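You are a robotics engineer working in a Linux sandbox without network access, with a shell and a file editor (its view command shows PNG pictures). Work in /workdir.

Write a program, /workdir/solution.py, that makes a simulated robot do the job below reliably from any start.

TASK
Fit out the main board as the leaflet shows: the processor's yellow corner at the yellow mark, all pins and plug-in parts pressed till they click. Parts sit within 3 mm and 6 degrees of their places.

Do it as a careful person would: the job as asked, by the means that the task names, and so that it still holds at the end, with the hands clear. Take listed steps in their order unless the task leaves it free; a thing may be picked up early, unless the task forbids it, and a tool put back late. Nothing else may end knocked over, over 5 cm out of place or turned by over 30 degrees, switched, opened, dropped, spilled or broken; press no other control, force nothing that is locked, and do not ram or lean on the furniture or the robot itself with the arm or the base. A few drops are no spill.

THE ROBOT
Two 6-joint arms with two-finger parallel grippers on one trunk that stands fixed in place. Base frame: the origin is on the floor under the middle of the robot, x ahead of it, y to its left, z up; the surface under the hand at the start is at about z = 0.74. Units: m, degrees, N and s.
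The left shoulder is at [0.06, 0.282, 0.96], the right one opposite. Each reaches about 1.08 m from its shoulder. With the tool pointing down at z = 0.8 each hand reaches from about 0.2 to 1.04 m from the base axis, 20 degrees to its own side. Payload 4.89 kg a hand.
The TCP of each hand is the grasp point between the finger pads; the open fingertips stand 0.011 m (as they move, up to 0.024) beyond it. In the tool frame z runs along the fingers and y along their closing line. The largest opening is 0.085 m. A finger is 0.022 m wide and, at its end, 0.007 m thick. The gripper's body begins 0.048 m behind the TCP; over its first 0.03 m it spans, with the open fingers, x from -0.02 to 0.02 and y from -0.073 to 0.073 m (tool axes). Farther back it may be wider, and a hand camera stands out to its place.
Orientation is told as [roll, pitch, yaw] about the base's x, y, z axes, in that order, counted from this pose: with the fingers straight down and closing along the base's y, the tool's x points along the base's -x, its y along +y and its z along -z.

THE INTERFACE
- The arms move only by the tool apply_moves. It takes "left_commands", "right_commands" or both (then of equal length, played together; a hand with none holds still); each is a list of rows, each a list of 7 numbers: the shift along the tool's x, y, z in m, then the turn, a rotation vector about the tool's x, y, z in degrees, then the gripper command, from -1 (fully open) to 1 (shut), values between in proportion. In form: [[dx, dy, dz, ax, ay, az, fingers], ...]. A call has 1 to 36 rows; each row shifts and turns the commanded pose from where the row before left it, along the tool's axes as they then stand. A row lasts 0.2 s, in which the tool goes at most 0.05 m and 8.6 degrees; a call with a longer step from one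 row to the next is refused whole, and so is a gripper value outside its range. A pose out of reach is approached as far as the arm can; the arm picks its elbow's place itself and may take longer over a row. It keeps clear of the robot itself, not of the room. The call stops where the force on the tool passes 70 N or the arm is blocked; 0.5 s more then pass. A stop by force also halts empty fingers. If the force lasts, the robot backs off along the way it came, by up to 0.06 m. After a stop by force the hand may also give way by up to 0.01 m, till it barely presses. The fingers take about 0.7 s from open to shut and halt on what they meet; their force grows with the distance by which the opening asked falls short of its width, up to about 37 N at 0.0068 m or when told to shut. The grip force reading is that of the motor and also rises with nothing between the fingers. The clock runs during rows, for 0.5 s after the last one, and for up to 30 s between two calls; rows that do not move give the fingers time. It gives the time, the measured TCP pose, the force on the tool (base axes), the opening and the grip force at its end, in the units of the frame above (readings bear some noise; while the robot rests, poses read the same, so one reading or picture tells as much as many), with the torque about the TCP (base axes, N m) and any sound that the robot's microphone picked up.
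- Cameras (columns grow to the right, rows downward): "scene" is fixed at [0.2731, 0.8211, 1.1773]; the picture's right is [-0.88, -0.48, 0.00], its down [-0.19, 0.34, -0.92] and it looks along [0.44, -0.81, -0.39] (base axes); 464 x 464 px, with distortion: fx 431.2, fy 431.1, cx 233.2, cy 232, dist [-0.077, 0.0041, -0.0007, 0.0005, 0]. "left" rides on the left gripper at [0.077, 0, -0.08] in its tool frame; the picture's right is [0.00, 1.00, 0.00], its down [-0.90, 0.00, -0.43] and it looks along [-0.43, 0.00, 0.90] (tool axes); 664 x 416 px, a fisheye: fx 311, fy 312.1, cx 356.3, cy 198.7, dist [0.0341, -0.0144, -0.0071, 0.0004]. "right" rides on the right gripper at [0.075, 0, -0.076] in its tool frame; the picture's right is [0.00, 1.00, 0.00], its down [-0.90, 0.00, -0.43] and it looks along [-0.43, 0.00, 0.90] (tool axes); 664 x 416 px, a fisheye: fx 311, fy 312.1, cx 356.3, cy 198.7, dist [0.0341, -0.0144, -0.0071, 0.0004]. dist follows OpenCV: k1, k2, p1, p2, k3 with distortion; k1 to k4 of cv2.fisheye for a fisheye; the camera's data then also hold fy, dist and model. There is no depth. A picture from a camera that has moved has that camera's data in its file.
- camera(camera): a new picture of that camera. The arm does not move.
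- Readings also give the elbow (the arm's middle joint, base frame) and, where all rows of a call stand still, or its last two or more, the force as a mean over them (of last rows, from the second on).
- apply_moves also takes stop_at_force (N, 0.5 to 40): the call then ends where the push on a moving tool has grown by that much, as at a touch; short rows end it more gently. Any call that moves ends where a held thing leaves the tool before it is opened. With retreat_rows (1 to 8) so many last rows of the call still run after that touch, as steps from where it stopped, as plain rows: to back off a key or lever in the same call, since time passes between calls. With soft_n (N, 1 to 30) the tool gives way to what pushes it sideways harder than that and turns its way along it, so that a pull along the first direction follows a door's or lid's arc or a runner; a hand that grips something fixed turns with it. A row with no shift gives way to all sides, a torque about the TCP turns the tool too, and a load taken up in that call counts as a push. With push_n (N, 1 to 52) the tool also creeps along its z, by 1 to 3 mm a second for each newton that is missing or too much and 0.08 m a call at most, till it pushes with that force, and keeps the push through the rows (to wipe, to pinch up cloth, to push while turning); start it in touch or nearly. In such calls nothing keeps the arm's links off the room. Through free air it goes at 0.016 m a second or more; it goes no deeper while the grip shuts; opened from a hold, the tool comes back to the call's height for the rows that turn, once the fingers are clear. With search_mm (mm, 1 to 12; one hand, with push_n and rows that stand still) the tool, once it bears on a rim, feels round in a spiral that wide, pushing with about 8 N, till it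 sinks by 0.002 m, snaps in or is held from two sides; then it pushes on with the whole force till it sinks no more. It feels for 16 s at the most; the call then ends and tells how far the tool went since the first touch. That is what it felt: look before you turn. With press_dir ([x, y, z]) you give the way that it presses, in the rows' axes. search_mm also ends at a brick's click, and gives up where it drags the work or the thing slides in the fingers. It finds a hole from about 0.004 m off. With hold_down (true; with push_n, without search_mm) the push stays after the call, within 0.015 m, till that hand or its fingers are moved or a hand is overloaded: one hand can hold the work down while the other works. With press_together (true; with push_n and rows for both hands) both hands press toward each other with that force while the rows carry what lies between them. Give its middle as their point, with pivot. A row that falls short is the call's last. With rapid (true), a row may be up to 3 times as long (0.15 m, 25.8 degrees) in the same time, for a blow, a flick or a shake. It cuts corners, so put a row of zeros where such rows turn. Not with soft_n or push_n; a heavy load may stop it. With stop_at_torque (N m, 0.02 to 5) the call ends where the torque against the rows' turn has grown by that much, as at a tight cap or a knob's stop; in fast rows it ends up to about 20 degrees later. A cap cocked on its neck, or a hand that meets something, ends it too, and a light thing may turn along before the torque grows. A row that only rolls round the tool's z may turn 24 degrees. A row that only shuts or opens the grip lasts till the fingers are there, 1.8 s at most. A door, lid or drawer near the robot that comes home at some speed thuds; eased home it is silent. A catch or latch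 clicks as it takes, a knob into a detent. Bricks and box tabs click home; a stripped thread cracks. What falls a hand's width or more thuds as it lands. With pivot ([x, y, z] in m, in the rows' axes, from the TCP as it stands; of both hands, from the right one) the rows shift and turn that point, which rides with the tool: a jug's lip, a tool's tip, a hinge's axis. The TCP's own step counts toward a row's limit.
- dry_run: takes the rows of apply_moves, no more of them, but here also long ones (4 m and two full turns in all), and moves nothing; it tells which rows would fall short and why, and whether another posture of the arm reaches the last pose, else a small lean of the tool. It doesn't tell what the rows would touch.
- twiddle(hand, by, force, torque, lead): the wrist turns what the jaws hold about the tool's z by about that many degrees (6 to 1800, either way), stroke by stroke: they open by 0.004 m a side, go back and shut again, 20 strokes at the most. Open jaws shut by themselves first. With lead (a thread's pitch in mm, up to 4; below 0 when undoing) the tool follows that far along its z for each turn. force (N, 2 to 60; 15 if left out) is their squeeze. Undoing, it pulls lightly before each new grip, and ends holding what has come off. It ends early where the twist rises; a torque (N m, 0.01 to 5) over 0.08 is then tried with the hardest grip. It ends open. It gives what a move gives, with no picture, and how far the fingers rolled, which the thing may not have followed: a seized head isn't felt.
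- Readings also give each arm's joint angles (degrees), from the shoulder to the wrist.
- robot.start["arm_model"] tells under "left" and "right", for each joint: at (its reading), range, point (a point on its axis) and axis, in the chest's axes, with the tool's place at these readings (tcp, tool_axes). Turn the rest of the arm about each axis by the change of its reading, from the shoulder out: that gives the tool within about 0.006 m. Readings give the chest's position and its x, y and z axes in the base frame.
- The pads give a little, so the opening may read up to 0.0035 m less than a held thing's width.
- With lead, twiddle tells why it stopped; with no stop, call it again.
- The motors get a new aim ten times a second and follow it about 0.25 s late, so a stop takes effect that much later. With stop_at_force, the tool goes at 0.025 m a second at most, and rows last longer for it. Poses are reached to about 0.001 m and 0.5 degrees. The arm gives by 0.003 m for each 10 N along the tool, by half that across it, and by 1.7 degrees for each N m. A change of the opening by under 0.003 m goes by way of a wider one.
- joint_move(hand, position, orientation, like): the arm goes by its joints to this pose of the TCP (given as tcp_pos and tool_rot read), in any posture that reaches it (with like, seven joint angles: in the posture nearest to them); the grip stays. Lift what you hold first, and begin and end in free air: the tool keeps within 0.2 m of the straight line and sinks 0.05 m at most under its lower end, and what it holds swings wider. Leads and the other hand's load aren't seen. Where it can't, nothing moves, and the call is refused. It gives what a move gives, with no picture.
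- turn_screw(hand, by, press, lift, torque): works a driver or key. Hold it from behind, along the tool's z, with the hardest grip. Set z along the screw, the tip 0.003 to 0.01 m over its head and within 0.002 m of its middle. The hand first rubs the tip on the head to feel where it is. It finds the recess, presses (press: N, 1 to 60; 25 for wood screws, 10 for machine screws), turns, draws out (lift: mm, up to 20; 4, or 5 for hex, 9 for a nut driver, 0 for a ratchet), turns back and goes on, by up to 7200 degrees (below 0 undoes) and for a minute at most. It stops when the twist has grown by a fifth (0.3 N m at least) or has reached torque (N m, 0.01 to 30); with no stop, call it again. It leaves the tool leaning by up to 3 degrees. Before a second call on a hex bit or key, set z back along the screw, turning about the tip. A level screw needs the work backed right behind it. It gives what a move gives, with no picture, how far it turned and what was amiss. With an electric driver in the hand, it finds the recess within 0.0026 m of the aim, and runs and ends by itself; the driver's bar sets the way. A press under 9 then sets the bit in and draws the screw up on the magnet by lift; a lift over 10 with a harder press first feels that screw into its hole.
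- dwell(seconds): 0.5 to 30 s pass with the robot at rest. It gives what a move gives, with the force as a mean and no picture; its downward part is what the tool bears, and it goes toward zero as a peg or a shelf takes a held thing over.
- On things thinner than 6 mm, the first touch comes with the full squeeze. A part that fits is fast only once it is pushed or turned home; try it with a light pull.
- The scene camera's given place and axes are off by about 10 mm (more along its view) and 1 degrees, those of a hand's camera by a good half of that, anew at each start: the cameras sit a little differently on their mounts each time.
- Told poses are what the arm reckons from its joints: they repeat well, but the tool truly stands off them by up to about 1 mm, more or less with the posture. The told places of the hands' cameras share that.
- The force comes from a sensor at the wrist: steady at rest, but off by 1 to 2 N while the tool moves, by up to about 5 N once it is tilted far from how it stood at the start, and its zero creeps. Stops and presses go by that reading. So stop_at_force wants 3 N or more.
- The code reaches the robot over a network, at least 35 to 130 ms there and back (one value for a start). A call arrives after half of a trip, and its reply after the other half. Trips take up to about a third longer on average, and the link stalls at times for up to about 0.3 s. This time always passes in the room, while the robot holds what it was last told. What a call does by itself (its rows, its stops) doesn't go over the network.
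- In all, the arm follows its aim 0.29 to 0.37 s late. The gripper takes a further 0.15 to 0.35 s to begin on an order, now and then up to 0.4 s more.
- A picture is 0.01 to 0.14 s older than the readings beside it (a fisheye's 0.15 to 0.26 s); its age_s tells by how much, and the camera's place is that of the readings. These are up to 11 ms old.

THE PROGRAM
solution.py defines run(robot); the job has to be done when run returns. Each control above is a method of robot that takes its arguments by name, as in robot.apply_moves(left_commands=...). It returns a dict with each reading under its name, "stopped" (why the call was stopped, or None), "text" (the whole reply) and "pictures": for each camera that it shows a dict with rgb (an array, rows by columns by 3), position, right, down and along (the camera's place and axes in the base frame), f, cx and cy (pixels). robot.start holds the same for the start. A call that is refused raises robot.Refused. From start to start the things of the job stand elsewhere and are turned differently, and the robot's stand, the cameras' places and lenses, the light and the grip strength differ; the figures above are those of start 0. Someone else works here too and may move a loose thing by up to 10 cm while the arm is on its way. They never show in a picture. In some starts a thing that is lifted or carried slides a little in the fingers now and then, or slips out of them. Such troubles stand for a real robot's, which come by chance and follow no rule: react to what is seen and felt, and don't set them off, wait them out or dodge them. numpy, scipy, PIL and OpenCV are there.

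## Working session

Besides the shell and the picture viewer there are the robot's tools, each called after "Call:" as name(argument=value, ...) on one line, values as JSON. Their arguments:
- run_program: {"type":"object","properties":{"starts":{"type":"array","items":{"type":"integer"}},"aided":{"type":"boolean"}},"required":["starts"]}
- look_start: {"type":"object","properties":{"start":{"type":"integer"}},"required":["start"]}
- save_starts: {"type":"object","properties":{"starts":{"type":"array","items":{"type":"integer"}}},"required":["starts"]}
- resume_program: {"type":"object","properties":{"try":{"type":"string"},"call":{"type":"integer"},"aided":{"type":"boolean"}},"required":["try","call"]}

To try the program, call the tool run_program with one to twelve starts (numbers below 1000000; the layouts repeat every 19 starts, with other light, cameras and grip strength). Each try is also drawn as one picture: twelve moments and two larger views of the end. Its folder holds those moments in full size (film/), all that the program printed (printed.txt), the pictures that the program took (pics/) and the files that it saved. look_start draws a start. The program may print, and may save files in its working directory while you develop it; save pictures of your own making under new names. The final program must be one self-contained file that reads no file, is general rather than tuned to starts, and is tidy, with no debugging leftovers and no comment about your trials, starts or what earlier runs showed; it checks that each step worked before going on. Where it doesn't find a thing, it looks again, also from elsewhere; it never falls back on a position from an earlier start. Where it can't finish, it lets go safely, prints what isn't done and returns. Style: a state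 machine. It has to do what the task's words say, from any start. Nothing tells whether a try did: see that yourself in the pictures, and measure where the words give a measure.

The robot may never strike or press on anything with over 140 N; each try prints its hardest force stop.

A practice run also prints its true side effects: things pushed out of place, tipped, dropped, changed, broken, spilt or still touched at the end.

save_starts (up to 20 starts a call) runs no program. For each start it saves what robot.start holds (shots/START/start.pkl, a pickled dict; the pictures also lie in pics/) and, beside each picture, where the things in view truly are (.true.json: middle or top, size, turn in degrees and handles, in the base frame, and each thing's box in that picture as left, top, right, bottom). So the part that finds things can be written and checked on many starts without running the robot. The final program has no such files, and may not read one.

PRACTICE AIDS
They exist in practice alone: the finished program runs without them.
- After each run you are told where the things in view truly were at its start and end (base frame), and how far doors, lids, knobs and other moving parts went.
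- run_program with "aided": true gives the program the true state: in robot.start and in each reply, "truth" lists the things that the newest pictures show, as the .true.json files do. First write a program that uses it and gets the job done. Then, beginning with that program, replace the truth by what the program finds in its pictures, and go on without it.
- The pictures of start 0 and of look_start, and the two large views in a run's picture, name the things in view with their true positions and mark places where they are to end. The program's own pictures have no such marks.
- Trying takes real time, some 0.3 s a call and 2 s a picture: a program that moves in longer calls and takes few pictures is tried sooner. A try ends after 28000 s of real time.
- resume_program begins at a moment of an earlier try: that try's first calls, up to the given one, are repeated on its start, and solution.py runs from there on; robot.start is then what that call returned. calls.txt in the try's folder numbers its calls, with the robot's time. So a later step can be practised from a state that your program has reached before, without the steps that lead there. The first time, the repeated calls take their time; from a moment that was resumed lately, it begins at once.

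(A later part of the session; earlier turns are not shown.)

```bash
cd /workdir; cat src/a_geometry.py src/b_things.py
```

```text
"""Fits out the main board as the leaflet shows.

Lengths are in metres, except in the descriptions of shapes, which are in millimetres.
A pose is a 4 x 4 matrix.
"""
import copy
import functools
import itertools
import re

import cv2
import numpy as np
from scipy.spatial.transform import Rotation

MM = 0.001
TABLE_Z = 0.74
X, Y, Z = np.eye(3)


# ---------------------------------------------------------------- poses

def unit(v):
    v = np.asarray(v, float)
    return v / (np.linalg.norm(v, axis=-1, keepdims=True) + 1e-12)


def pose(place=(0, 0, 0), axes=np.eye(3)):
    T = np.eye(4)
    T[:3, :3], T[:3, 3] = axes, place
    return T


def shift(x=0.0, y=0.0, z=0.0):
    """A pure shift, given in millimetres."""
    return pose(np.array([x, y, z]) * MM)


def turn(axis, degrees):
    return pose(axes=Rotation.from_rotvec(unit(axis) * np.radians(degrees)).as_matrix())


def frame(place, z, y):
    """The pose with this z axis whose y axis is as near to y as can be."""
    z = unit(z)
    x = unit(np.cross(y, z))
    return pose(place, np.column_stack([x, np.cross(z, x), z]))


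def inverse(T):
    return pose(-T[:3, :3].T @ T[:3, 3], T[:3, :3].T)


def apply(T, points):
    return np.asarray(points) @ T[:3, :3].T + T[:3, 3]


def twisted(T, twist, centre):
    """T shifted by twist[:3] and turned by the rotation vector twist[3:] about centre."""
    R = Rotation.from_rotvec(twist[3:]).as_matrix()
    return pose(R @ (T[:3, 3] - centre) + centre + twist[:3], R @ T[:3, :3])


def rotation_vector(R):
    return Rotation.from_matrix(R[:3, :3]).as_rotvec()


def angle_between(A, B):
    return np.degrees(np.arccos(np.clip((np.sum(A[:3, :3] * B[:3, :3]) - 1) / 2, -1, 1)))


def distance_between(A, B):
    return np.linalg.norm(A[:3, 3] - B[:3, 3])


def blend(A, B, share):
    twist = np.r_[B[:3, 3] - A[:3, 3], rotation_vector(B @ inverse(A))]
    return twisted(A, twist * share, A[:3, 3])


def lifted(T, height):
    return pose(height * Z) @ T


def heading(v):
    return np.degrees(np.arctan2(v[1], v[0]))


DOWN = turn(Y, 180)


# ---------------------------------------------------------------- shapes

PRISM_AXES = {"z": np.eye(3), "x": np.eye(3)[:, [1, 2, 0]], "y": np.eye(3)[:, [0, 2, 1]]}
MOST_SIDES = 12


class Solid:
    """A convex prism: an outline in the two other coordinates, drawn out along one axis."""

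    def __init__(self, outline, span, colour, axis="z", radius=0.0, sharp=True):
        outline = np.asarray(outline, float) * MM
        following = np.roll(outline, -1, 0)
        if np.sum(outline[:, 0] * following[:, 1] - outline[:, 1] * following[:, 0]) < 0:
            outline = outline[::-1]
        self.outline, self.span = outline, np.sort(np.array(span, float)) * MM
        self.colour, self.radius, self.sharp = colour, radius * MM, sharp
        self.place = pose(axes=PRISM_AXES[axis])

    def moved(self, T):
        other = copy.copy(self)
        other.place = T @ self.place
        return other

    def sides(self):
        start = self.outline
        run = np.roll(start, -1, 0) - start
        return start, run, unit(np.column_stack([run[:, 1], -run[:, 0], np.zeros(len(run))]))

    def corners(self):
        return apply(self.place, np.vstack([np.column_stack([self.outline, np.full(len(self.outline), z)])
                                            for z in self.span]))

    def planes(self):
        """Rows (normal, offset): a point is inside where normal . point <= offset for all."""
        start, _, out = self.sides()
        normals = np.vstack([Z, -Z, out]) @ self.place[:3, :3].T
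        offsets = np.r_[self.span[1], -self.span[0], np.sum(out[:, :2] * start, 1)] + normals @ self.place[:3, 3]
        return np.column_stack([normals, offsets])[np.minimum(np.arange(MOST_SIDES + 2), len(offsets) - 1)]

    def rim(self, step):
        """Points round the outline, with the directions along it and out of it."""
        if self.radius:
            count = max(8, int(2 * np.pi * self.radius / step))
            a = np.arange(count) * 2 * np.pi / count
            out = np.column_stack([np.cos(a), np.sin(a), 0 * a])
            return np.r_[self.outline.mean(0), 0] + out * self.radius, np.cross(Z, out), out
        start, run, out = self.sides()
        counts = np.maximum(1, np.round(np.linalg.norm(run, axis=1) / step)).astype(int)
        side = np.repeat(np.arange(len(run)), counts)
        share = np.concatenate([(np.arange(n) + 0.5) / n for n in counts])
        points = np.column_stack([start[side] + run[side] * share[:, None], 0 * share])
        return points, np.cross(Z, out[side]), out[side]

    def levels(self, step):
        count = int(round(np.ptp(self.span) / step))
        return self.span[0] + (np.arange(count) + 0.5) / max(count, 1) * np.ptp(self.span)

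    def edges(self, step):
        """Rows (point, direction, normal of one face, normal of the other) along the sharp edges."""
        points, along, out = self.rim(step)
        rows = [np.stack([points + z * Z, along, out, 0 * out + cap], 1) for z, cap in zip(self.span, (-Z, Z))]
        if not self.radius:
            start, _, out = self.sides()
            corner = np.column_stack([start, np.zeros(len(start))])
            rows += [np.stack([corner + z * Z, 0 * out + Z, out, np.roll(out, 1, 0)], 1) for z in self.levels(step)]
        rows = np.concatenate(rows) @ self.place[:3, :3].T
        rows[:, 0] += self.place[:3, 3]
        return rows

    def contour(self, eye, step):
        """Points and directions along the two lines that bound a cylinder as seen from eye."""
        middle = self.outline.mean(0)
        towards = apply(inverse(self.place), eye)[:2] - middle
        spread = np.arccos(min(1.0, self.radius / (np.linalg.norm(towards) + 1e-9)))
        angles = np.arctan2(towards[1], towards[0]) + np.array([-spread, spread])
        points = np.array([np.r_[middle + self.radius * np.array([np.cos(a), np.sin(a)]), z]
                           for a in angles for z in self.levels(step)]).reshape(-1, 3)
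        return apply(self.place, points), np.tile(self.place[:3, 2], (len(points), 1))

    def skin(self, step):
        """Points spread over the surface, and their normals."""
        rim, _, out = self.rim(step)
        heights = self.levels(step)
        points, normals = [rim + z * Z for z in heights], [out] * len(heights)
        low, size = self.outline.min(0), np.ptp(self.outline, axis=0)
        counts = np.maximum(1, np.round(size / step)).astype(int)
        grid = low + (np.indices(counts).reshape(2, -1).T + 0.5) / counts * size
        start, _, side = self.sides()
        grid = grid[np.all(grid @ side[:, :2].T <= np.sum(side[:, :2] * start, 1), axis=1)]
        for z, cap in zip(self.span, (-Z, Z)):
            points.append(np.column_stack([grid, np.full(len(grid), z)]))
            normals.append(np.tile(cap, (len(grid), 1)))
        return apply(self.place, np.vstack(points)), np.vstack(normals) @ self.place[:3, :3].T


def block(x, y, z, colour, sharp=True):
    """A box from its three ranges; a single number stands for a width centred on zero."""
    x, y, z = [(-r / 2, r / 2) if np.isscalar(r) else r for r in (x, y, z)]
    return Solid([(x[0], y[0]), (x[1], y[0]), (x[1], y[1]), (x[0], y[1])], z, colour, sharp=sharp)


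def rod(centre, diameter, span, colour, axis="z", sharp=True):
    a = np.arange(MOST_SIDES) * 2 * np.pi / MOST_SIDES
    outline = np.array(centre) + np.column_stack([np.cos(a), np.sin(a)]) * diameter / 2
    return Solid(outline, span, colour, axis, diameter / 2, sharp)


def link(a, b, radius, span, colour, axis="z", sharp=False):
    """A flat bar with rounded ends about the points a and b."""
    angles = np.radians(heading(np.subtract(b, a)) + np.linspace(-90, 90, 5))
    arc = np.column_stack([np.cos(angles), np.sin(angles)]) * radius
    return Solid(np.vstack([b + arc, a - arc]), span, colour, axis, sharp=sharp)


def placed(solids, x=0.0, y=0.0, z=0.0, yaw=0.0):
    return [s.moved(shift(x, y, z) @ turn(Z, yaw)) for s in solids]


class Shape:
    """A union of convex solids that can be drawn, matched to pictures and kept clear of."""

    def __init__(self, solids, step=2.0):
        self.solids, self.step = solids, step * MM
        self.planes = np.array([s.planes() for s in solids])
        corners = [s.corners() for s in solids]
        self.corners = np.vstack(corners)
        self.middles = np.array([c.mean(0) for c in corners])
        self.radii = np.array([np.linalg.norm(c - m, axis=1).max() for c, m in zip(corners, self.middles)])
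        self.middle = (self.corners.min(0) + self.corners.max(0)) / 2
        self.radius = np.linalg.norm(self.corners - self.middle, axis=1).max()
        self.colours = np.array([PALETTE[s.colour] for s in solids], float)

    def edges(self):
        rows = np.concatenate([s.edges(self.step) for s in self.solids if s.sharp] + [np.zeros((0, 4, 3))])
        return rows[self.clearance(rows[:, 0]) > -0.1 * MM]

    def skin(self):
        """Points on the outside, their normals and the solids that they belong to."""
        samples = [s.skin(self.step * 1.25) for s in self.solids]
        points, normals = [np.vstack(column) for column in zip(*samples)]
        owner = np.repeat(np.arange(len(samples)), [len(p) for p, _ in samples])
        outside = self.clearance(points + normals * 0.2 * MM) > 0
        return points[outside], normals[outside], owner[outside]

    def cloud(self):
        """Points that fence the shape in."""
        points = np.vstack([self.corners, self.skin[0]] + [s.edges(self.step * 1.25)[:, 0] for s in self.solids])
        return points[np.unique(np.round(points / self.step), axis=0, return_index=True)[1]]

    def clearance(self, points, reach=0.02):
        """How far each point is outside, up to reach; below zero it is inside."""
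        result = np.full(len(points), reach)
        for planes, middle, radius in zip(self.planes, self.middles, self.radii):
            near = np.nonzero(np.sum((points - middle) ** 2, 1) < (radius + reach) ** 2)[0]
            if len(near):
                result[near] = np.minimum(result[near], (points[near] @ planes[:, :3].T - planes[:, 3]).max(1))
        return result

    def cast(self, eye, rays):
        """For each ray from eye: how far it goes, the solid that it hits (or -1) and the normal there."""
        to_middle = self.middles - eye
        ahead = rays @ to_middle.T
        ray, solid = np.nonzero(np.sum(to_middle ** 2, 1) - np.maximum(ahead, 0) ** 2 < self.radii ** 2)
        gap = (self.planes[..., 3] - self.planes[..., :3] @ eye)[solid]
        rate = np.einsum("pfk,pk->pf", self.planes[solid, :, :3], rays[ray])
        crossing = gap / np.where(np.abs(rate) < 1e-9, 1e-9, rate)
        entering = np.where(rate <= -1e-9, crossing, -np.inf)
        enter, leave = entering.max(1), np.where(rate > -1e-9, crossing, np.inf).min(1)
        hits = np.nonzero((enter < leave) & (enter > 0))[0]
        hits = hits[np.argsort(-enter[hits])]
        depth, owner, normal = np.full(len(rays), np.inf), np.full(len(rays), -1), np.zeros((len(rays), 3))
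        depth[ray[hits]], owner[ray[hits]] = enter[hits], solid[hits]
        normal[ray[hits]] = self.planes[solid[hits], entering[hits].argmax(1), :3]
        return depth, owner, normal

    def outline_from(self, eye):
        """Points and directions along all edges that face eye."""
        point, along, one, other = self.edges.transpose(1, 0, 2)
        facing = (np.sum((eye - point) * one, 1) > 0) | (np.sum((eye - point) * other, 1) > 0)
        rows = [(point[facing], along[facing])] + [s.contour(eye, self.step) for s in self.solids if s.radius and s.sharp]
        return [np.vstack(column) for column in zip(*rows)]


# ---------------------------------------------------------------- what the things look like

PALETTE = {
    "black": (40, 38, 40), "dark": (12, 12, 12), "white": (205, 200, 195), "silver": (150, 145, 145),
    "grey": (105, 108, 118), "frame": (70, 70, 76), "green": (45, 100, 65), "blue": (50, 70, 145),
    "gold": (165, 120, 35), "yellow": (205, 170, 45), "red": (170, 50, 50), "orange": (190, 105, 40),
    "teal": (45, 130, 130), "purple": (105, 55, 145), "pad": (85, 86, 92), "rubber": (45, 42, 42),
}
PAINT = 0.05


def finger_reach(opening):
    """How far the fingertips stand beyond the TCP."""
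    return (np.sqrt(57.5 ** 2 - (opening / MM / 2 - 5.7) ** 2) - 33.0) * MM


@functools.lru_cache(maxsize=64)
def hand_shape(opening):
    """The gripper with its camera and wrist, in the tool frame."""
    half, tip = opening / MM / 2, finger_reach(opening) / MM
    root, knuckle = np.array([13.2, -77.5]), np.array([half + 7.5, tip - 44.5])
    swing = np.radians(heading(knuckle - root) - 49.94 - 6.7)
    crank = np.array([30.6, -83.5])
    crank_end, heel = crank + 31.7 * np.array([np.cos(swing), np.sin(swing)]), knuckle + (18, -6.5)

    def pad(near, far, colour):
        outline = [(-11, tip - 37.5), (11, tip - 37.5), (11, tip - 2.6), (10.3, tip - 0.7), (8.4, tip),
                   (-8.4, tip), (-10.3, tip - 0.7), (-11, tip - 2.6)]
        return Solid(outline, (half + near, half + far), colour, "y")

    finger = [pad(0, 1.25, "rubber"), pad(1.25, 7.5, "pad"),
              block(15, (half + 7.5, half + 13.8), (tip - 45, tip - 6.3), "black", False),
              link(root, knuckle, 6.5, (-17.7, 17.7), "black", "x"),
              link(root, root + (knuckle - root) * 0.58, 6.8, (-19.7, 19.7), "black", "x"),
              link(crank_end, heel, 6.5, (-13.7, 13.7), "black", "x"),
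              link(knuckle, heel, 6.5, (-7.5, 7.5), "black", "x"),
              link(crank, crank_end, 8.5, (-7, 7), "black", "x")]
    palm = [(-19, -48), (19, -48), (43, -80), (38, -102), (-38, -102), (-43, -80)]
    body = [Solid(palm, (-14.7, 14.7), "black", "x", sharp=False),
            rod((0, 0), 80, (-290, -101), "black", sharp=False),
            block((-57, -29), 42, (-122, -82), "black", False)]
    return Shape(finger + placed(finger, yaw=180) + body)


def socket(length, width, top, colour, hole):
    return [block(length, width, (0, top), colour), block(*hole, (top, top + PAINT), "dark", False)]


def board_shape():
    """The bare board; z counts from the top of its sheet."""
    solids = [block(244, 206, (-19.6, -12), "frame", False), block(228, 190, (-1.6, 0), "green")]
    solids += [rod((x, y), 5.8, (0, 2), "silver") for x in (-109, 109) for y in (-90, 90)]
    capacitors = [(11 + 9.4 * i, 68) for i in range(6)] + [(81, 2 + 9 * i) for i in range(5)] \
        + [(-26, 10 + 10 * i) for i in range(3)]
    for centre in capacitors:
        solids += [rod(centre, 6, (0, 7), "black", sharp=False), rod(centre, 5.4, (7, 7 + PAINT), "silver")]
    for x, length, top, colour in ((-23, 16, 18, "silver"), (9, 31, 13, "blue"), (41, 15, 16, "silver"),
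                                   (65, 17, 14, "silver"), (90, 14, 13, "purple")):
        solids += placed([block(length, 18, (0, top), colour)], x, 88)
    solids += placed([block(52, 9, (0, 9), "white")], 37, -90)
    solids += placed([block(45, 45, (0, 4), "white"), block(32, 32, (4, 4 + PAINT), "gold")], 35, 20)
    solids += [rod((35 + x, 20 + y), 12, (0, 8), "black") for x in (-37.5, 37.5) for y in (-37.5, 37.5)]
    solids += placed([block(18.2, 54.2, (0, 4), "black")], 100, 22)
    solids += placed([block(32.2, 32.2, (0, 4), "black")], -57, -17.5)
    solids += placed(socket(16, 9.6, 6, "white", (10, 4.5)), -27, 58)
    solids += placed(socket(18.6, 11, 6, "red", (13, 6)), -60.5, -52)
    solids += placed(socket(25, 8, 8, "black", (20, 3)), -99, -20)
    solids += placed(socket(14.4, 8, 7, "silver", (9, 3)), -99, -47)
    solids += placed(socket(20, 7.6, 6, "orange", (14, 2.5)), -97, -79)
    solids += placed(socket(21, 7.6, 6, "teal", (15, 2.5)), -58.7, -79)
    for y in (-50, -74):
        solids += placed(socket(138.5, 7, 6, "blue", (133, 2)), 35, y)
    solids += placed(socket(87, 8, 8, "white", (82, 2)), -102, 38, yaw=90)
    solids += placed(socket(26, 7, 8, "black", (21, 2)), -64, 66, yaw=90)
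    return Shape(solids, 3.0)
```

```bash
cd /workdir; cat src/c_vision.py dev/lib.py dev/truth.py dev/base.py
```

```text
# ---------------------------------------------------------------- pictures

OPPONENT = np.array([[0.2, 0.2, 0.2], [0.8, -0.8, 0.0], [0.4, 0.4, -0.8]], np.float32)


class Lens:
    """A hand's fisheye camera: its intrinsics and its pose in the tool frame."""

    def __init__(self, picture, tool):
        self.focus = np.array([picture["f"], picture["fy"]])
        self.centre = np.array([picture["cx"], picture["cy"]])
        self.bend = np.r_[np.array(picture["dist"])[::-1], 1.0]
        self.size = np.array(picture["rgb"].shape[1::-1])
        self.told = inverse(tool) @ told_place(picture)
        self.mount = self.told.copy()
        self.balance = np.ones(3)

    def pixels(self, points):
        radius = np.hypot(points[..., 0], points[..., 1]) + 1e-12
        angle = np.arctan2(radius, points[..., 2])
        scale = angle * np.polyval(self.bend, angle ** 2) / radius
        return points[..., :2] * scale[..., None] * self.focus + self.centre

    def rays(self, pixels):
        flat = (pixels - self.centre) / self.focus
        bent = angle = np.hypot(flat[..., 0], flat[..., 1]) + 1e-12
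        for _ in range(5):
            angle = bent / np.polyval(self.bend, np.minimum(angle, 1.4) ** 2)
        return np.concatenate([flat * (np.sin(angle) / bent)[..., None], np.cos(angle)[..., None]], -1)

    def shows(self, pixels, margin=3):
        return np.all((pixels > margin) & (pixels < self.size - 1 - margin), -1) \
            & (np.linalg.norm((pixels - self.centre) / self.focus, axis=-1) < 1.06)


def told_place(picture):
    return frame(picture["position"], picture["along"], picture["down"])


def sample(image, pixels):
    rows = pixels.reshape(-1, 2).astype(np.float32)
    padded = np.resize(rows, (-(-max(len(rows), 1) // 1024), 1024, 2))
    values = cv2.remap(image, padded, None, cv2.INTER_LINEAR, borderMode=cv2.BORDER_REPLICATE)
    return values.reshape((-1,) + image.shape[2:])[:len(rows)].reshape(pixels.shape[:-1] + image.shape[2:])


class View:
    """A picture with the pose and the opening of the hand that took it."""

    def __init__(self, picture, lens, opening):
        self.rgb, self.lens, self.opening = picture["rgb"], lens, opening
        self.tool = told_place(picture) @ inverse(lens.told)
        self.others = []

    @property
    def place(self):
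        return self.tool @ self.lens.mount

    @property
    def eye(self):
        return self.place[:3, 3]

    @property
    def hands(self):
        return [(hand_shape(self.opening), self.tool)] + self.others

    def pixels(self, points):
        return self.lens.pixels(apply(inverse(self.place), points))

    def rays(self, pixels):
        return self.lens.rays(pixels) @ self.place[:3, :3].T

    def opponent(self):
        smooth = cv2.GaussianBlur(self.rgb.astype(np.float32), (0, 0), 0.6)
        return cv2.transform(smooth, (OPPONENT * self.lens.balance).astype(np.float32))


def trace(scene, eye, rays):
    """What the rays meet in a list of (shape, pose): depth, index in the list (or -1), colour and normal."""
    depth, which = np.full(len(rays), np.inf), np.full(len(rays), -1)
    colour, normal = np.full((len(rays), 3), 125.0), np.zeros((len(rays), 3))
    for index, (shape, T) in enumerate(scene):
        reach, owner, facing = shape.cast(apply(inverse(T), eye), rays @ T[:3, :3])
        nearer = reach < depth
        depth[nearer], which[nearer] = reach[nearer], index
        colour[nearer], normal[nearer] = shape.colours[owner[nearer]], facing[nearer] @ T[:3, :3].T
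    return depth, which, colour, normal


class Edges:
    """The visible edges of a shape in one view, each point with the steps in colour found across it."""

    def __init__(self, view, shape, T, around, reach):
        eye = view.eye
        points, along = shape.outline_from(apply(inverse(T), eye))
        points, along = apply(T, points), along @ T[:3, :3].T
        pixels = view.pixels(points)
        run = view.pixels(points + along * 1e-4) - pixels
        distance = np.linalg.norm(points - eye, axis=1)
        extent = np.linalg.norm(run, axis=1) * 1e4
        keep = view.lens.shows(pixels) & (extent * distance > 0.3 * view.lens.focus[0])
        points, pixels, distance, extent = points[keep], pixels[keep], distance[keep], extent[keep]
        across = unit(run[keep])[:, ::-1] * (1, -1)

        offsets = np.array([-1.6, -0.45, 0.45, 1.6])[:, None, None]
        found = trace([(shape, T)] + list(around), eye, view.rays(pixels + offsets * across).reshape(-1, 3))
        depth, which, colour, normal = [a.reshape((4, len(points)) + a.shape[1:]) for a in found]
        own = (which == 0) & (np.abs(depth - distance) < 0.02 * distance)
        hidden = np.any(depth < distance * 0.97, 0) | np.any((which > 0) & (depth < distance - 0.5 * MM), 0)
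        contrast = (colour[2] - colour[1]) @ OPPONENT.T
        strong = np.linalg.norm(contrast, axis=1) > 28
        crease = np.sum(normal[1] * normal[2], 1) < 0.7
        plain = np.all(colour[0] == colour[1], 1) & np.all(colour[3] == colour[2], 1)
        keep = (own[1] | own[2]) & ~hidden & (strong | crease)
        inner = own[1] & own[2] & np.all(colour[1] == colour[2], 1)
        weight = np.where(inner, 0.3, 1.0) * np.where(plain, 1.0, 0.3) * np.minimum(1, extent * shape.step / 3)

        self.view = view
        self.points = apply(inverse(T), points[keep])
        self.pixels, self.across, self.weight = pixels[keep], across[keep], weight[keep]
        self.find_steps(unit(contrast[keep]), strong[keep], reach)

    def find_steps(self, contrast, strong, reach):
        offsets = np.arange(-reach - 1, reach + 1.01, 0.5)
        line = self.pixels[:, None] + offsets[:, None] * self.across[:, None]
        side = self.across[:, None, ::-1] * (1, -1)
        image = self.view.opponent()
        profile = (sample(image, line - side) + sample(image, line) + sample(image, line + side)) / 3
        slope = profile[:, 2:] - profile[:, :-2]
        size, signed = np.linalg.norm(slope, axis=2), np.einsum("nkc,nc->nk", slope, contrast)
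        size = np.where(strong[:, None], np.where(signed > 0, np.sqrt(size * np.abs(signed)), 0), size)
        before, here, after = size[:, :-2], size[:, 1:-1], size[:, 2:]
        peak = (here > before) & (here >= after)
        exact = offsets[2:-2] + 0.25 * (after - before) / np.maximum(2 * here - before - after, 1e-6)
        best = np.argsort(-here * peak, axis=1)[:, :4]
        height = np.take_along_axis(here * peak, best, 1)
        self.steps = np.clip(np.take_along_axis(exact, best, 1), -reach - 1, reach + 1)
        self.trust = height ** 2 / (height ** 2 + 4.0 ** 2 + (0.4 * height[:, :1]) ** 2)

    def pull(self, T, spread):
        """For the shape at T: its points, how each moves in the picture, its miss in pixels, and its match."""
        points = apply(T, self.points)
        nudged = self.view.pixels(points + np.vstack([np.zeros(3), np.eye(3) * 1e-5])[:, None])
        slope = np.sum((nudged[1:] - nudged[0]) * self.across, -1).T / 1e-5
        miss = self.steps - np.sum((nudged[0] - self.pixels) * self.across, 1)[:, None]
        match = self.trust * np.exp(-0.5 * (miss / spread) ** 2)
        return points, slope, np.sum(miss * match ** 2, 1) / (np.sum(match ** 2, 1) + 1e-12), match.max(1)

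    def equations(self, T, spread, centre):
        """Normal equations for a twist of the shape about centre."""
        points, slope, miss, match = self.pull(T, spread)
        rows = np.hstack([slope, np.cross(points - centre, slope)])
        weighted = rows * (self.weight * match / (match + 0.3) / spread ** 2)[:, None]
        return weighted.T @ rows, weighted.T @ miss

    def score(self, T):
        return np.array([np.sum(self.weight * self.pull(T, 0.9)[3]), np.sum(self.weight)])


def spreads(reach):
    return np.geomspace(max(reach / 2, 0.9), max(reach / 6, 0.6), 5)


def fit(shape, T, views, slack, around=(), reaches=(6, 3, 2), centre=None, axes=np.eye(3), carried=None):
    """Moves the shape from T till its edges lie on those in the views; gives the pose and a score up to 1.

    slack holds how far it may be off, in mm along and in degrees about the three axes.
    """
    start = T
    centre = apply(T, shape.middle) if centre is None else centre
    basis = np.kron(np.eye(2), axes) * np.r_[np.array(slack[:3]) * MM, np.radians(slack[3:])]
    moved = np.zeros(6)
    for reach in reaches:
        edges = [Edges(v, shape, T, list(around) + v.hands, reach) for v in views]
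        for spread in spreads(reach):
            terms = [e.equations(T, spread, centre + basis[:3] @ moved) for e in edges]
            matrix, vector = [0.3 * sum(column) for column in zip(*terms)]
            moved += np.linalg.solve(basis.T @ matrix @ basis + np.eye(6), basis.T @ vector - moved)
            T = twisted(start, basis @ moved, centre)
    matched, total = sum(e.score(T) for e in edges)
    return T, matched / (total + 5)
import glob,os,pickle,sys,json,time
os.environ.setdefault('OPENBLAS_NUM_THREADS','1')
for _f in sorted(glob.glob('/workdir/src/[a-y]_*.py')): exec(compile(open(_f).read(),_f,'exec'))
np.set_printoptions(precision=2,suppress=True,linewidth=170)
def toolpose(st,h): return pose(st[h+'_tcp_pos'],Rotation.from_euler('xyz',st[h+'_tool_rot'],degrees=True).as_matrix()@DOWN[:3,:3])
def mklens(start,h):
    if isinstance(start,int): start=pickle.load(open(f'/workdir/shots/{start}/start.pkl','rb'))
    return Lens(start['pictures'][h],toolpose(start,h))
def save(f,im): cv2.imwrite('/workdir/v/'+f,im[...,::-1] if im.ndim==3 else im)
def tile(ims,cols):
    h=max(i.shape[0] for i in ims); w=max(i.shape[1] for i in ims); M=np.zeros(((len(ims)+cols-1)//cols*h,cols*w,3),np.uint8)
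    for k,i in enumerate(ims): M[k//cols*h:k//cols*h+i.shape[0],k%cols*w:k%cols*w+i.shape[1]]=i
    return M
def draw(view,items,centre=None,half=None,size=480,gam=0.7,around=(),box=None,text=''):
    if box is None:
        c=view.pixels(np.array(centre)); r=half/np.linalg.norm(centre-view.eye)*view.lens.focus[0]; box=(c[0]-r,c[1]-r,c[0]+r,c[1]+r)
    s=size/(box[2]-box[0]); H=int((box[3]-box[1])*s)
    im=cv2.warpAffine(view.rgb,np.array([[s,0,-s*box[0]],[0,s,-s*box[1]]]),(size,H),flags=cv2.INTER_CUBIC)
    im=(255*(im/255.)**gam).astype(np.uint8)
    for shape,T in items:
        ar=[a for a in list(around)+view.hands if a[0] is not shape]
        e=Edges(view,shape,T,ar,2); m=e.pull(T,0.9)[3]
        for p,a,w,k in zip(e.pixels,e.across,e.weight,m):
            t=np.array([a[1],-a[0]])*min(0.8,4/s); q=[tuple(np.round(((p+d)-box[:2])*s*16).astype(int)) for d in (-t,t)]
            cv2.line(im,q[0],q[1],(0,255,0) if k>0.4 else (255,0,255),1,cv2.LINE_AA,4)
    cv2.putText(im,text,(3,14),0,0.5,(255,255,0),1)
    return im
def show6(T): return np.r_[T[:3,3]*1e3,np.degrees(rotation_vector(T))]
def logviews(run,start):
    L=pickle.load(open(f'/workdir/runs/{run}/log.pkl','rb')); lens={h:mklens(start,h) for h in('left','right')}; V=[]
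    for r in L:
        (h,p),=r['pictures'].items(); v=View(p,lens[h],r['st'][h+'_opening']); v.hand=h; v.st=r['st']; V.append(v)
    return V,lens
def baviews(run,start):
    sys.path.insert(0,'/workdir/dev'); import base
    fs,cc,_=pickle.load(open(f'/workdir/runs/{run}/ba.pkl','rb')); lens={h:mklens(start,h) for h in('left','right')}; V=[]
    for f,c in zip(fs,cc):
        if '000_' in f: continue
        h='left' if 'left' in f else 'right'; p=json.load(open('/workdir/'+f[:-4]+'.json')); p['rgb']=c.rgb
        v=View(p,lens[h],0.0853); v.tool=pose(c.p,c.R)@inverse(lens[h].mount); v.hand=h; v.name=f[-13:]; V.append(v)
    return V,lens
def facefit(shape,obs,reach=3,only=None,prior=1.5,quiet=False):
    """obs: list of (view,T,around). prints face positions of each solid."""
    data={}
    for v,T,around in obs:
        e=Edges(v,shape,T,[a for a in list(around)+v.hands if a[0] is not shape],reach)
        pts,slope,_,_=e.pull(T,1); slope=slope@T[:3,:3]
        done=np.zeros(len(pts),bool)
        for k,s in list(enumerate(shape.solids))[::-1]:
            if not s.sharp: continue
            q=apply(inverse(s.place),e.points); g=slope@s.place[:3,:3]; tol=2e-5
            inz=(q[:,2]>s.span[0]-tol)&(q[:,2]<s.span[1]+tol)
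            cols=[(np.abs(q[:,2]-z)<tol)*g[:,2] for z in s.span]
            if s.radius:
                d=q[:,:2]-s.outline.mean(0); on=inz&(np.abs(np.linalg.norm(d,axis=1)-s.radius)<tol)
                cols+=[g[:,0],g[:,1],np.sum(unit(d)*g[:,:2],1)/2]
            else:
                st,run,out=s.sides(); D=q[:,:2]@out[:,:2].T-np.sum(out[:,:2]*st,1); on=inz&(np.abs(D.max(1))<tol)
                cols+=[(np.abs(D[:,j])<tol)*(g@out[j]) for j in range(len(out))]
            on&=~done; done|=on
            if on.any(): data.setdefault(k,[]).append((np.array(cols).T[on]*MM,e.steps[on],e.trust[on],e.weight[on]))
    res={}
    for k in sorted(data):
        if only is not None and k not in only: continue
        s=shape.solids[k]; J,S,Tr,W=[np.concatenate(c) for c in zip(*data[k])]; x=np.zeros(J.shape[1])
        for sp in list(np.geomspace(reach/2,0.5,8))+[0.5]*3:
            miss=S-(J@x)[:,None]; m=Tr*np.exp(-.5*(miss/sp)**2); r=(miss*m**2).sum(1)/((m**2).sum(1)+1e-12); w=W*m.max(1)/(m.max(1)+.3)/sp**2*0.1
            A=J.T@(J*w[:,None])+np.eye(len(x))/prior**2; x+=np.linalg.solve(A,J.T@(w*r)-x/prior**2)
        sd=np.sqrt(np.diag(np.linalg.inv(A))); f=lambda a,d:('%.2f'%a if d<0.12 else '%.1f?'%a if d<0.5 else '(%.1f)'%a)
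        o=s.place[:3,3]*1e3; ax=s.place[:3,:3]; nm=lambda n:'xyz'[np.abs(n).argmax()]
        def val(n,off): # n: world dir, off: along n
            sg=np.sign(n[np.abs(n).argmax()]); return sg*(off+n@o)
        txt=nm(ax[:,2])+'[%s %s]'%tuple(f(val(ax[:,2],s.span[i]*1e3+x[i]),sd[i]) for i in (0,1))
        if s.radius:
            c=s.outline.mean(0)*1e3; txt+=' c %s %s d %s'%(f(val(ax[:,0],c[0]+x[2]),sd[2]),f(val(ax[:,1],c[1]+x[3]),sd[3]),f(2e3*s.radius+x[4],sd[4]))
        else:
            st,run,out=s.sides(); vs=[]
            for j in range(len(out)):
                n=ax@out[j]; vs.append((nm(n) if np.abs(n).max()>.999 else '/',val(n,out[j,:2]@st[j]*1e3+x[2+j]) if np.abs(n).max()>.999 else x[2+j],sd[2+j]))
            for a in 'xyz/':
                u=sorted((b,c) for n,b,c in vs if n==a)
                if u: txt+=' %s[%s]'%(a,' '.join(f(*t) for t in u))+('c%.2f w%.2f'%((u[0][0]+u[1][0])/2,u[1][0]-u[0][0]) if len(u)==2 and a!='/' else '')
        if not quiet: print(k,s.colour,txt,'m%.2f'%np.average(m.max(1),weights=W))
        res[k]=x
    return res
import json
def truth(s):
    T={}
    for c in ['scene','left','right']:
        for t in json.load(open(f'/workdir/shots/{s%19}/pics/000_{c}.true.json'))['things']:
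            T[(t['name'],tuple(t['centre']))]=t
    return [T[k] for k in sorted(T)]
import numpy as np, cv2, math, pickle, json
from scipy.spatial.transform import Rotation as Rot
R0 = np.diag([-1.0, 1.0, -1.0])
def rpy2R(rpy): return Rot.from_euler('xyz', rpy, degrees=True).as_matrix() @ R0
def R2rpy(R): return Rot.from_matrix(R @ R0).as_euler('xyz', degrees=True)
def unit(v):
    v=np.asarray(v,float); return v/np.linalg.norm(v)
class Cam:
    def __init__(s,p):
        s.p=np.array(p['position'],float); s.R=np.array([p['right'],p['down'],p['along']],float).T
        u,_,vt=np.linalg.svd(s.R); s.R=u@vt
        s.K=np.array([[p['f'],0,p['cx']],[0,p.get('fy',p['f']),p['cy']],[0,0,1]],float); s.d=np.array(p['dist'],float); s.fish=p['model']=='fisheye'
        s.rgb=p.get('rgb')
    def project(s,P):
        P=np.asarray(P,float); q=(P-s.p)@s.R
        x,y,z=q[...,0],q[...,1],q[...,2]
        if s.fish:
            r=np.hypot(x,y)+1e-12; th=np.arctan2(r,z); t2=th*th
            td=th*(1+t2*(s.d[0]+t2*(s.d[1]+t2*(s.d[2]+t2*s.d[3]))))
            a,b=x/r*td,y/r*td
        else:
            a,b=x/z,y/z; r2=a*a+b*b; k=1+r2*(s.d[0]+r2*(s.d[1]+r2*s.d[4]))
            a,b=a*k+2*s.d[2]*a*b+s.d[3]*(r2+2*a*a), b*k+s.d[2]*(r2+2*b*b)+2*s.d[3]*a*b
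        return np.stack([s.K[0,0]*a+s.K[0,2],s.K[1,1]*b+s.K[1,2]],-1)
    def ray(s,uv):
        uv=np.asarray(uv,float); a=(uv[...,0]-s.K[0,2])/s.K[0,0]; b=(uv[...,1]-s.K[1,2])/s.K[1,1]
        if s.fish:
            td=np.hypot(a,b)+1e-12; th=td.copy()
            for _ in range(8):
                t2=th*th; th=td/(1+t2*(s.d[0]+t2*(s.d[1]+t2*(s.d[2]+t2*s.d[3]))))
            q=np.stack([a/td*np.sin(th),b/td*np.sin(th),np.cos(th)],-1)
        else:
            u=cv2.undistortPoints(uv.reshape(-1,1,2),s.K,s.d).reshape(uv.shape)
            q=np.concatenate([u,np.ones(uv.shape[:-1]+(1,))],-1); q/=np.linalg.norm(q,axis=-1,keepdims=True)
        return q@s.R.T
    def onz(s,uv,z):
        r=s.ray(uv); return s.p+r*((z-s.p[2])/r[...,2])[...,None]
class Arm:
    def __init__(s,robot):
        s.r=robot; s.last=robot.start; s.g={'left':-1,'right':-1}
    def pose(s,h): return np.array(s.last[h+'_tcp_pos']),rpy2R(s.last[h+'_tool_rot'])
    def rows(s,h,p,R,g=None,step=0.045,ang=8.0):
        p0,Ra=s.pose(h); g=s.g[h] if g is None else g
        rv=Rot.from_matrix(Ra.T@R).as_rotvec(); n=max(1,int(np.ceil(max(np.linalg.norm(p-p0)/step,np.degrees(np.linalg.norm(rv))/ang))))
        rows=[]; Rk=Ra
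        for i in range(n):
            rows.append(list(Rk.T@((p-p0)/n))+list(np.degrees(rv/n))+[g]); Rk=Rk@Rot.from_rotvec(rv/n).as_matrix()
        return [[float(x) for x in r] for r in rows]
    def go(s,h,p,R,g=None,step=0.045,**kw):
        p=np.array(p,float); rows=s.rows(h,p,R,g,step)
        if g is not None: s.g[h]=g
        for i in range(0,len(rows),36):
            s.last=s.r.apply_moves(**{h+'_commands':rows[i:i+36]},**kw)
            if s.last['stopped']: print('stopped',s.last['stopped']); break
        return s.last
```

```bash
cd /workdir; cat solution.py; ls runs/004_start0 runs/004_start0/pics | head -150; cat dev/io_.py v/mont.py dev/ortho.py
```

```text
import numpy as np, cv2, math, pickle, json
from scipy.spatial.transform import Rotation as Rot
R0 = np.diag([-1.0, 1.0, -1.0])
def rpy2R(rpy): return Rot.from_euler('xyz', rpy, degrees=True).as_matrix() @ R0
def R2rpy(R): return Rot.from_matrix(R @ R0).as_euler('xyz', degrees=True)
def unit(v):
    v=np.asarray(v,float); return v/np.linalg.norm(v)
class Cam:
    def __init__(s,p):
        s.p=np.array(p['position'],float); s.R=np.array([p['right'],p['down'],p['along']],float).T
        u,_,vt=np.linalg.svd(s.R); s.R=u@vt
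        s.K=np.array([[p['f'],0,p['cx']],[0,p.get('fy',p['f']),p['cy']],[0,0,1]],float); s.d=np.array(p['dist'],float); s.fish=p['model']=='fisheye'
        s.rgb=p.get('rgb')
    def project(s,P):
        P=np.asarray(P,float); q=(P-s.p)@s.R
        x,y,z=q[...,0],q[...,1],q[...,2]
        if s.fish:
            r=np.hypot(x,y)+1e-12; th=np.arctan2(r,z); t2=th*th
            td=th*(1+t2*(s.d[0]+t2*(s.d[1]+t2*(s.d[2]+t2*s.d[3]))))
            a,b=x/r*td,y/r*td
        else:
            a,b=x/z,y/z; r2=a*a+b*b; k=1+r2*(s.d[0]+r2*(s.d[1]+r2*s.d[4]))
            a,b=a*k+2*s.d[2]*a*b+s.d[3]*(r2+2*a*a), b*k+s.d[2]*(r2+2*b*b)+2*s.d[3]*a*b
        return np.stack([s.K[0,0]*a+s.K[0,2],s.K[1,1]*b+s.K[1,2]],-1)
    def ray(s,uv):
        uv=np.asarray(uv,float); a=(uv[...,0]-s.K[0,2])/s.K[0,0]; b=(uv[...,1]-s.K[1,2])/s.K[1,1]
        if s.fish:
            td=np.hypot(a,b)+1e-12; th=td.copy()
            for _ in range(8):
                t2=th*th; th=td/(1+t2*(s.d[0]+t2*(s.d[1]+t2*(s.d[2]+t2*s.d[3]))))
            q=np.stack([a/td*np.sin(th),b/td*np.sin(th),np.cos(th)],-1)
        else:
            u=cv2.undistortPoints(uv.reshape(-1,1,2),s.K,s.d).reshape(uv.shape)
            q=np.concatenate([u,np.ones(uv.shape[:-1]+(1,))],-1); q/=np.linalg.norm(q,axis=-1,keepdims=True)
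        return q@s.R.T
    def onz(s,uv,z):
        r=s.ray(uv); return s.p+r*((z-s.p[2])/r[...,2])[...,None]
class Arm:
    def __init__(s,robot):
        s.r=robot; s.last=robot.start; s.g={'left':-1,'right':-1}
    def pose(s,h): return np.array(s.last[h+'_tcp_pos']),rpy2R(s.last[h+'_tool_rot'])
    def rows(s,h,p,R,g=None,step=0.045,ang=8.0):
        p0,Ra=s.pose(h); g=s.g[h] if g is None else g
        rv=Rot.from_matrix(Ra.T@R).as_rotvec(); n=max(1,int(np.ceil(max(np.linalg.norm(p-p0)/step,np.degrees(np.linalg.norm(rv))/ang))))
        rows=[]; Rk=Ra
        for i in range(n):
            rows.append(list(Rk.T@((p-p0)/n))+list(np.degrees(rv/n))+[g]); Rk=Rk@Rot.from_rotvec(rv/n).as_matrix()
        return [[float(x) for x in r] for r in rows]
    def go(s,h,p,R,g=None,step=0.045,**kw):
        p=np.array(p,float); rows=s.rows(h,p,R,g,step)
        if g is not None: s.g[h]=g
        for i in range(0,len(rows),36):
            s.last=s.r.apply_moves(**{h+'_commands':rows[i:i+36]},**kw)
            if s.last['stopped']: print('stopped',s.last['stopped']); break
        return s.last
import time,os
def run(robot):
    np.set_printoptions(precision=2,suppress=True,linewidth=160)
    a=Arm(robot); log=[]
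    def shot(h):
        a.last=robot.dwell(seconds=0.5); r=robot.camera(camera=h); log.append({k:v for k,v in r.items()}); 
        log[-1]['st']={k:v for k,v in a.last.items() if k!='pictures'}
    h='right'
    a.go('left',[0.5,0.45,1.05],rpy2R([0,0,0]))
    a.go(h,[0.62,0.0,0.85],rpy2R([0,0,0])); a.last=robot.dwell(seconds=0.5)
    p0,_=a.pose(h); cum=np.zeros(3); t0=time.time()
    def mv(d,rot=(0,0,0),n=1,**kw):
        nonlocal cum
        t=time.time(); c=a.last['clock']
        a.last=robot.apply_moves(right_commands=[[x/n/1000 for x in d]+[x/n for x in rot]+[-1]]*n+[[0]*6+[-1]],**kw); cum+=R0@np.array(d)
        print(d,rot,kw,'err',(a.pose(h)[0]-p0)*1e3-cum,a.last[h+'_tool_rot'],a.last[h+'_contact_force'],'%.1f %.1f'%(a.last['clock']-c,time.time()-t))
    for k in range(3): mv((0,0,0))
    for k in range(5): mv((0.2,0,0))
    for k in range(5): mv((-0.2,0,0))
    for k in range(5): mv((0,0.2,0))
    for k in range(3): mv((0,-0.5,0))
    for k in range(4): mv((0,0,5))
    for k in range(2): mv((0,0,-10))
    for k in range(2): mv((0,0,10),n=5,stop_at_force=5)
    for k in range(2): mv((0,0,-10),n=2)
    for k in range(2): mv((0,30,0),n=2)
    for k in range(2): mv((0,-30,0),n=2)
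    for k in range(4): mv((0,0,0),(0,0,0.2))
    for k in range(4): mv((0,0,0),(0.2,0,0))
    # gripper photos: right hand down, left hand looks from the side
    a.go('right',[0.45,-0.05,0.98],rpy2R([0,0,0]))
    RL=rpy2R([0,0,-90]); RL=Rot.from_euler('x',-65,degrees=True).as_matrix()@RL
    a.go('left',[0.45,0.2,1.08],RL); print(a.last['left_joint angles'],a.pose('left')[0])
    shot('left')
    a.go('left',[0.45,0.12,1.10],RL); print(a.last['left_joint angles'],a.pose('left')[0]); shot('left')
    for g in (0,1):
        a.go('right',[0.45,-0.05,0.98],rpy2R([0,0,0]),g=g); shot('left')
    for yaw in (90,135,-90):
        a.go('right',[0.45,-0.05,0.98],rpy2R([0,0,yaw]),g=1); shot('left')
    for g in (0,-1):
        a.go('right',[0.45,-0.05,0.98],rpy2R([0,0,-90]),g=g); shot('left')
    a.go('right',[0.45,-0.05,0.92],rpy2R([0,0,0]),g=-1); shot('left')
    a.go('right',[0.45,-0.05,0.98],rpy2R([0,0,90]),g=0.5); shot('left')
    for y in (0.06,0.02,-0.01):
        r=robot.dry_run(left_commands=a.rows('left',np.array([0.45,y,1.0]),RL)); print(r)
    pickle.dump(log,open('log.pkl','wb')); print(time.time()-t0)
runs/004_start0:
ba.pkl
calls.txt
film
film.png
pics
printed.txt
solution.py

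runs/004_start0/pics:
000_left.json
000_left.png
000_right.json
000_right.png
000_scene.json
000_scene.png
003_right.json
003_right.png
006_right.json
006_right.png
008_right.json
008_right.png
010_right.json
010_right.png
012_right.json
012_right.png
015_right.json
015_right.png
017_right.json
017_right.png
019_right.json
019_right.png
021_right.json
021_right.png
024_right.json
024_right.png
026_right.json
026_right.png
028_right.json
028_right.png
031_right.json
031_right.png
033_right.json
033_right.png
035_right.json
035_right.png
037_right.json
037_right.png
040_right.json
040_right.png
042_right.json
042_right.png
044_right.json
044_right.png
046_right.json
046_right.png
049_right.json
049_right.png
051_right.json
051_right.png
054_right.json
054_right.png
056_right.json
056_right.png
058_right.json
058_right.png
061_right.json
061_right.png
063_right.json
063_right.png
066_right.json
066_right.png
068_right.json
068_right.png
070_right.json
070_right.png
073_right.json
073_right.png
075_right.json
075_right.png
077_right.json
077_right.png
080_right.json
080_right.png
083_right.json
083_right.png
086_left.json
086_left.png
089_left.json
089_left.png
091_left.json
091_left.png
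094_left.json
094_left.png
096_left.json
096_left.png
099_left.json
099_left.png
101_left.json
101_left.png
104_left.json
104_left.png
106_left.json
106_left.png
108_left.json
108_left.png
111_left.json
111_left.png
113_left.json
113_left.png
115_left.json
115_left.png
118_left.json
118_left.png
120_left.json
120_left.png
122_left.json
122_left.png
125_left.json
125_left.png
127_left.json
127_left.png
129_left.json
129_left.png
132_left.json
132_left.png
134_left.json
134_left.png
import json,cv2,glob,numpy as np
from base import *
def load(f):
    f=f[:-4] if f.endswith('.png') else f
    p=json.load(open(f+'.json')); p['rgb']=cv2.imread(f+'.png')[...,::-1].copy(); return p
def rect(c,o,ex,ey,w,h,res,interp=cv2.INTER_CUBIC):
    u,v=np.meshgrid((np.arange(int(w/res))+.5)*res-w/2,(np.arange(int(h/res))+.5)*res-h/2)
    P=np.array(o)+u[...,None]*np.array(ex)+v[...,None]*np.array(ey)
    uv=c.project(P).astype(np.float32)
    return cv2.remap(c.rgb,uv[...,0],uv[...,1],interp)
def save(f,im): cv2.imwrite(f,im[...,::-1] if im.ndim==3 else im)
import sys,cv2,numpy as np
out=sys.argv[1]; cols=int(sys.argv[2]); sc=float(sys.argv[3]); ims=[cv2.resize(cv2.imread(f),None,fx=sc,fy=sc,interpolation=cv2.INTER_CUBIC if sc>1 else cv2.INTER_AREA) for f in sys.argv[4:]]
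h=max(i.shape[0] for i in ims); w=max(i.shape[1] for i in ims); rows=(len(ims)+cols-1)//cols
M=np.zeros((rows*h,cols*w,3),np.uint8)
for k,i in enumerate(ims):
    M[k//cols*h:k//cols*h+i.shape[0],k%cols*w:k%cols*w+i.shape[1]]=i
    cv2.putText(M,'/'.join(sys.argv[4+k].split('/')[-3:]),(k%cols*w+3,k//cols*h+12),0,0.4,(0,255,255),1)
cv2.imwrite(out,M)
import sys; sys.path.insert(0,'/workdir/dev')
from io_ import *
def gmask(c):
    m=np.zeros(c.rgb.shape[:2],np.uint8); m[3:-3,3:-3]=1
    yy,xx=np.mgrid[:416,:664]; m[np.hypot(xx-c.K[0,2],yy-c.K[1,2])>330]=0
    m[(yy>235)&((np.abs(xx-c.K[0,2])>75))]=0; m[yy>355]=0
    return m
def ortho(cams,o,ex,ey,w,h,res,pw=12):
    u,v=np.meshgrid((np.arange(int(round(w/res)))+.5)*res-w/2,h/2-(np.arange(int(round(h/res)))+.5)*res)
    P=np.array(o)+u[...,None]*np.array(ex)+v[...,None]*np.array(ey); n=np.cross(ex,ey)
    acc=np.zeros(P.shape); W=np.zeros(P.shape[:2])
    for c in cams:
        uv=c.project(P).astype(np.float32); im=cv2.remap(c.rgb,uv[...,0],uv[...,1],cv2.INTER_CUBIC); m=cv2.remap(gmask(c),uv[...,0],uv[...,1],cv2.INTER_NEAREST)
        d=c.p-P; L=np.linalg.norm(d,axis=-1); wt=m*np.maximum(d@n/L,0)**pw/L**4
        acc+=im*wt[...,None]; W+=wt
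    return (acc/(W[...,None]+1e-30)).astype(np.uint8)
def grid(im,cx,cy,res,step=0.01,gam=0.7):
    im=(255*(im/255.)**gam).astype(np.uint8); h,w=im.shape[:2]; ov=im.copy()
    for k in range(-40,40):
        x=int(round(w/2+(k*step-cx)/res-.5)); y=int(round(h/2-(k*step-cy)/res-.5))
        if 0<=x<w: cv2.line(ov,(x,0),(x,h),(255,255,0),1); cv2.putText(im,'%d'%round(k*step*1e3),(x+2,12),0,0.4,(255,255,0),1)
        if 0<=y<h: cv2.line(ov,(0,y),(w,y),(255,255,0),1); cv2.putText(im,'%d'%round(k*step*1e3),(2,y-2),0,0.4,(255,255,0),1)
    return cv2.addWeighted(im,0.8,ov,0.2,0)
```

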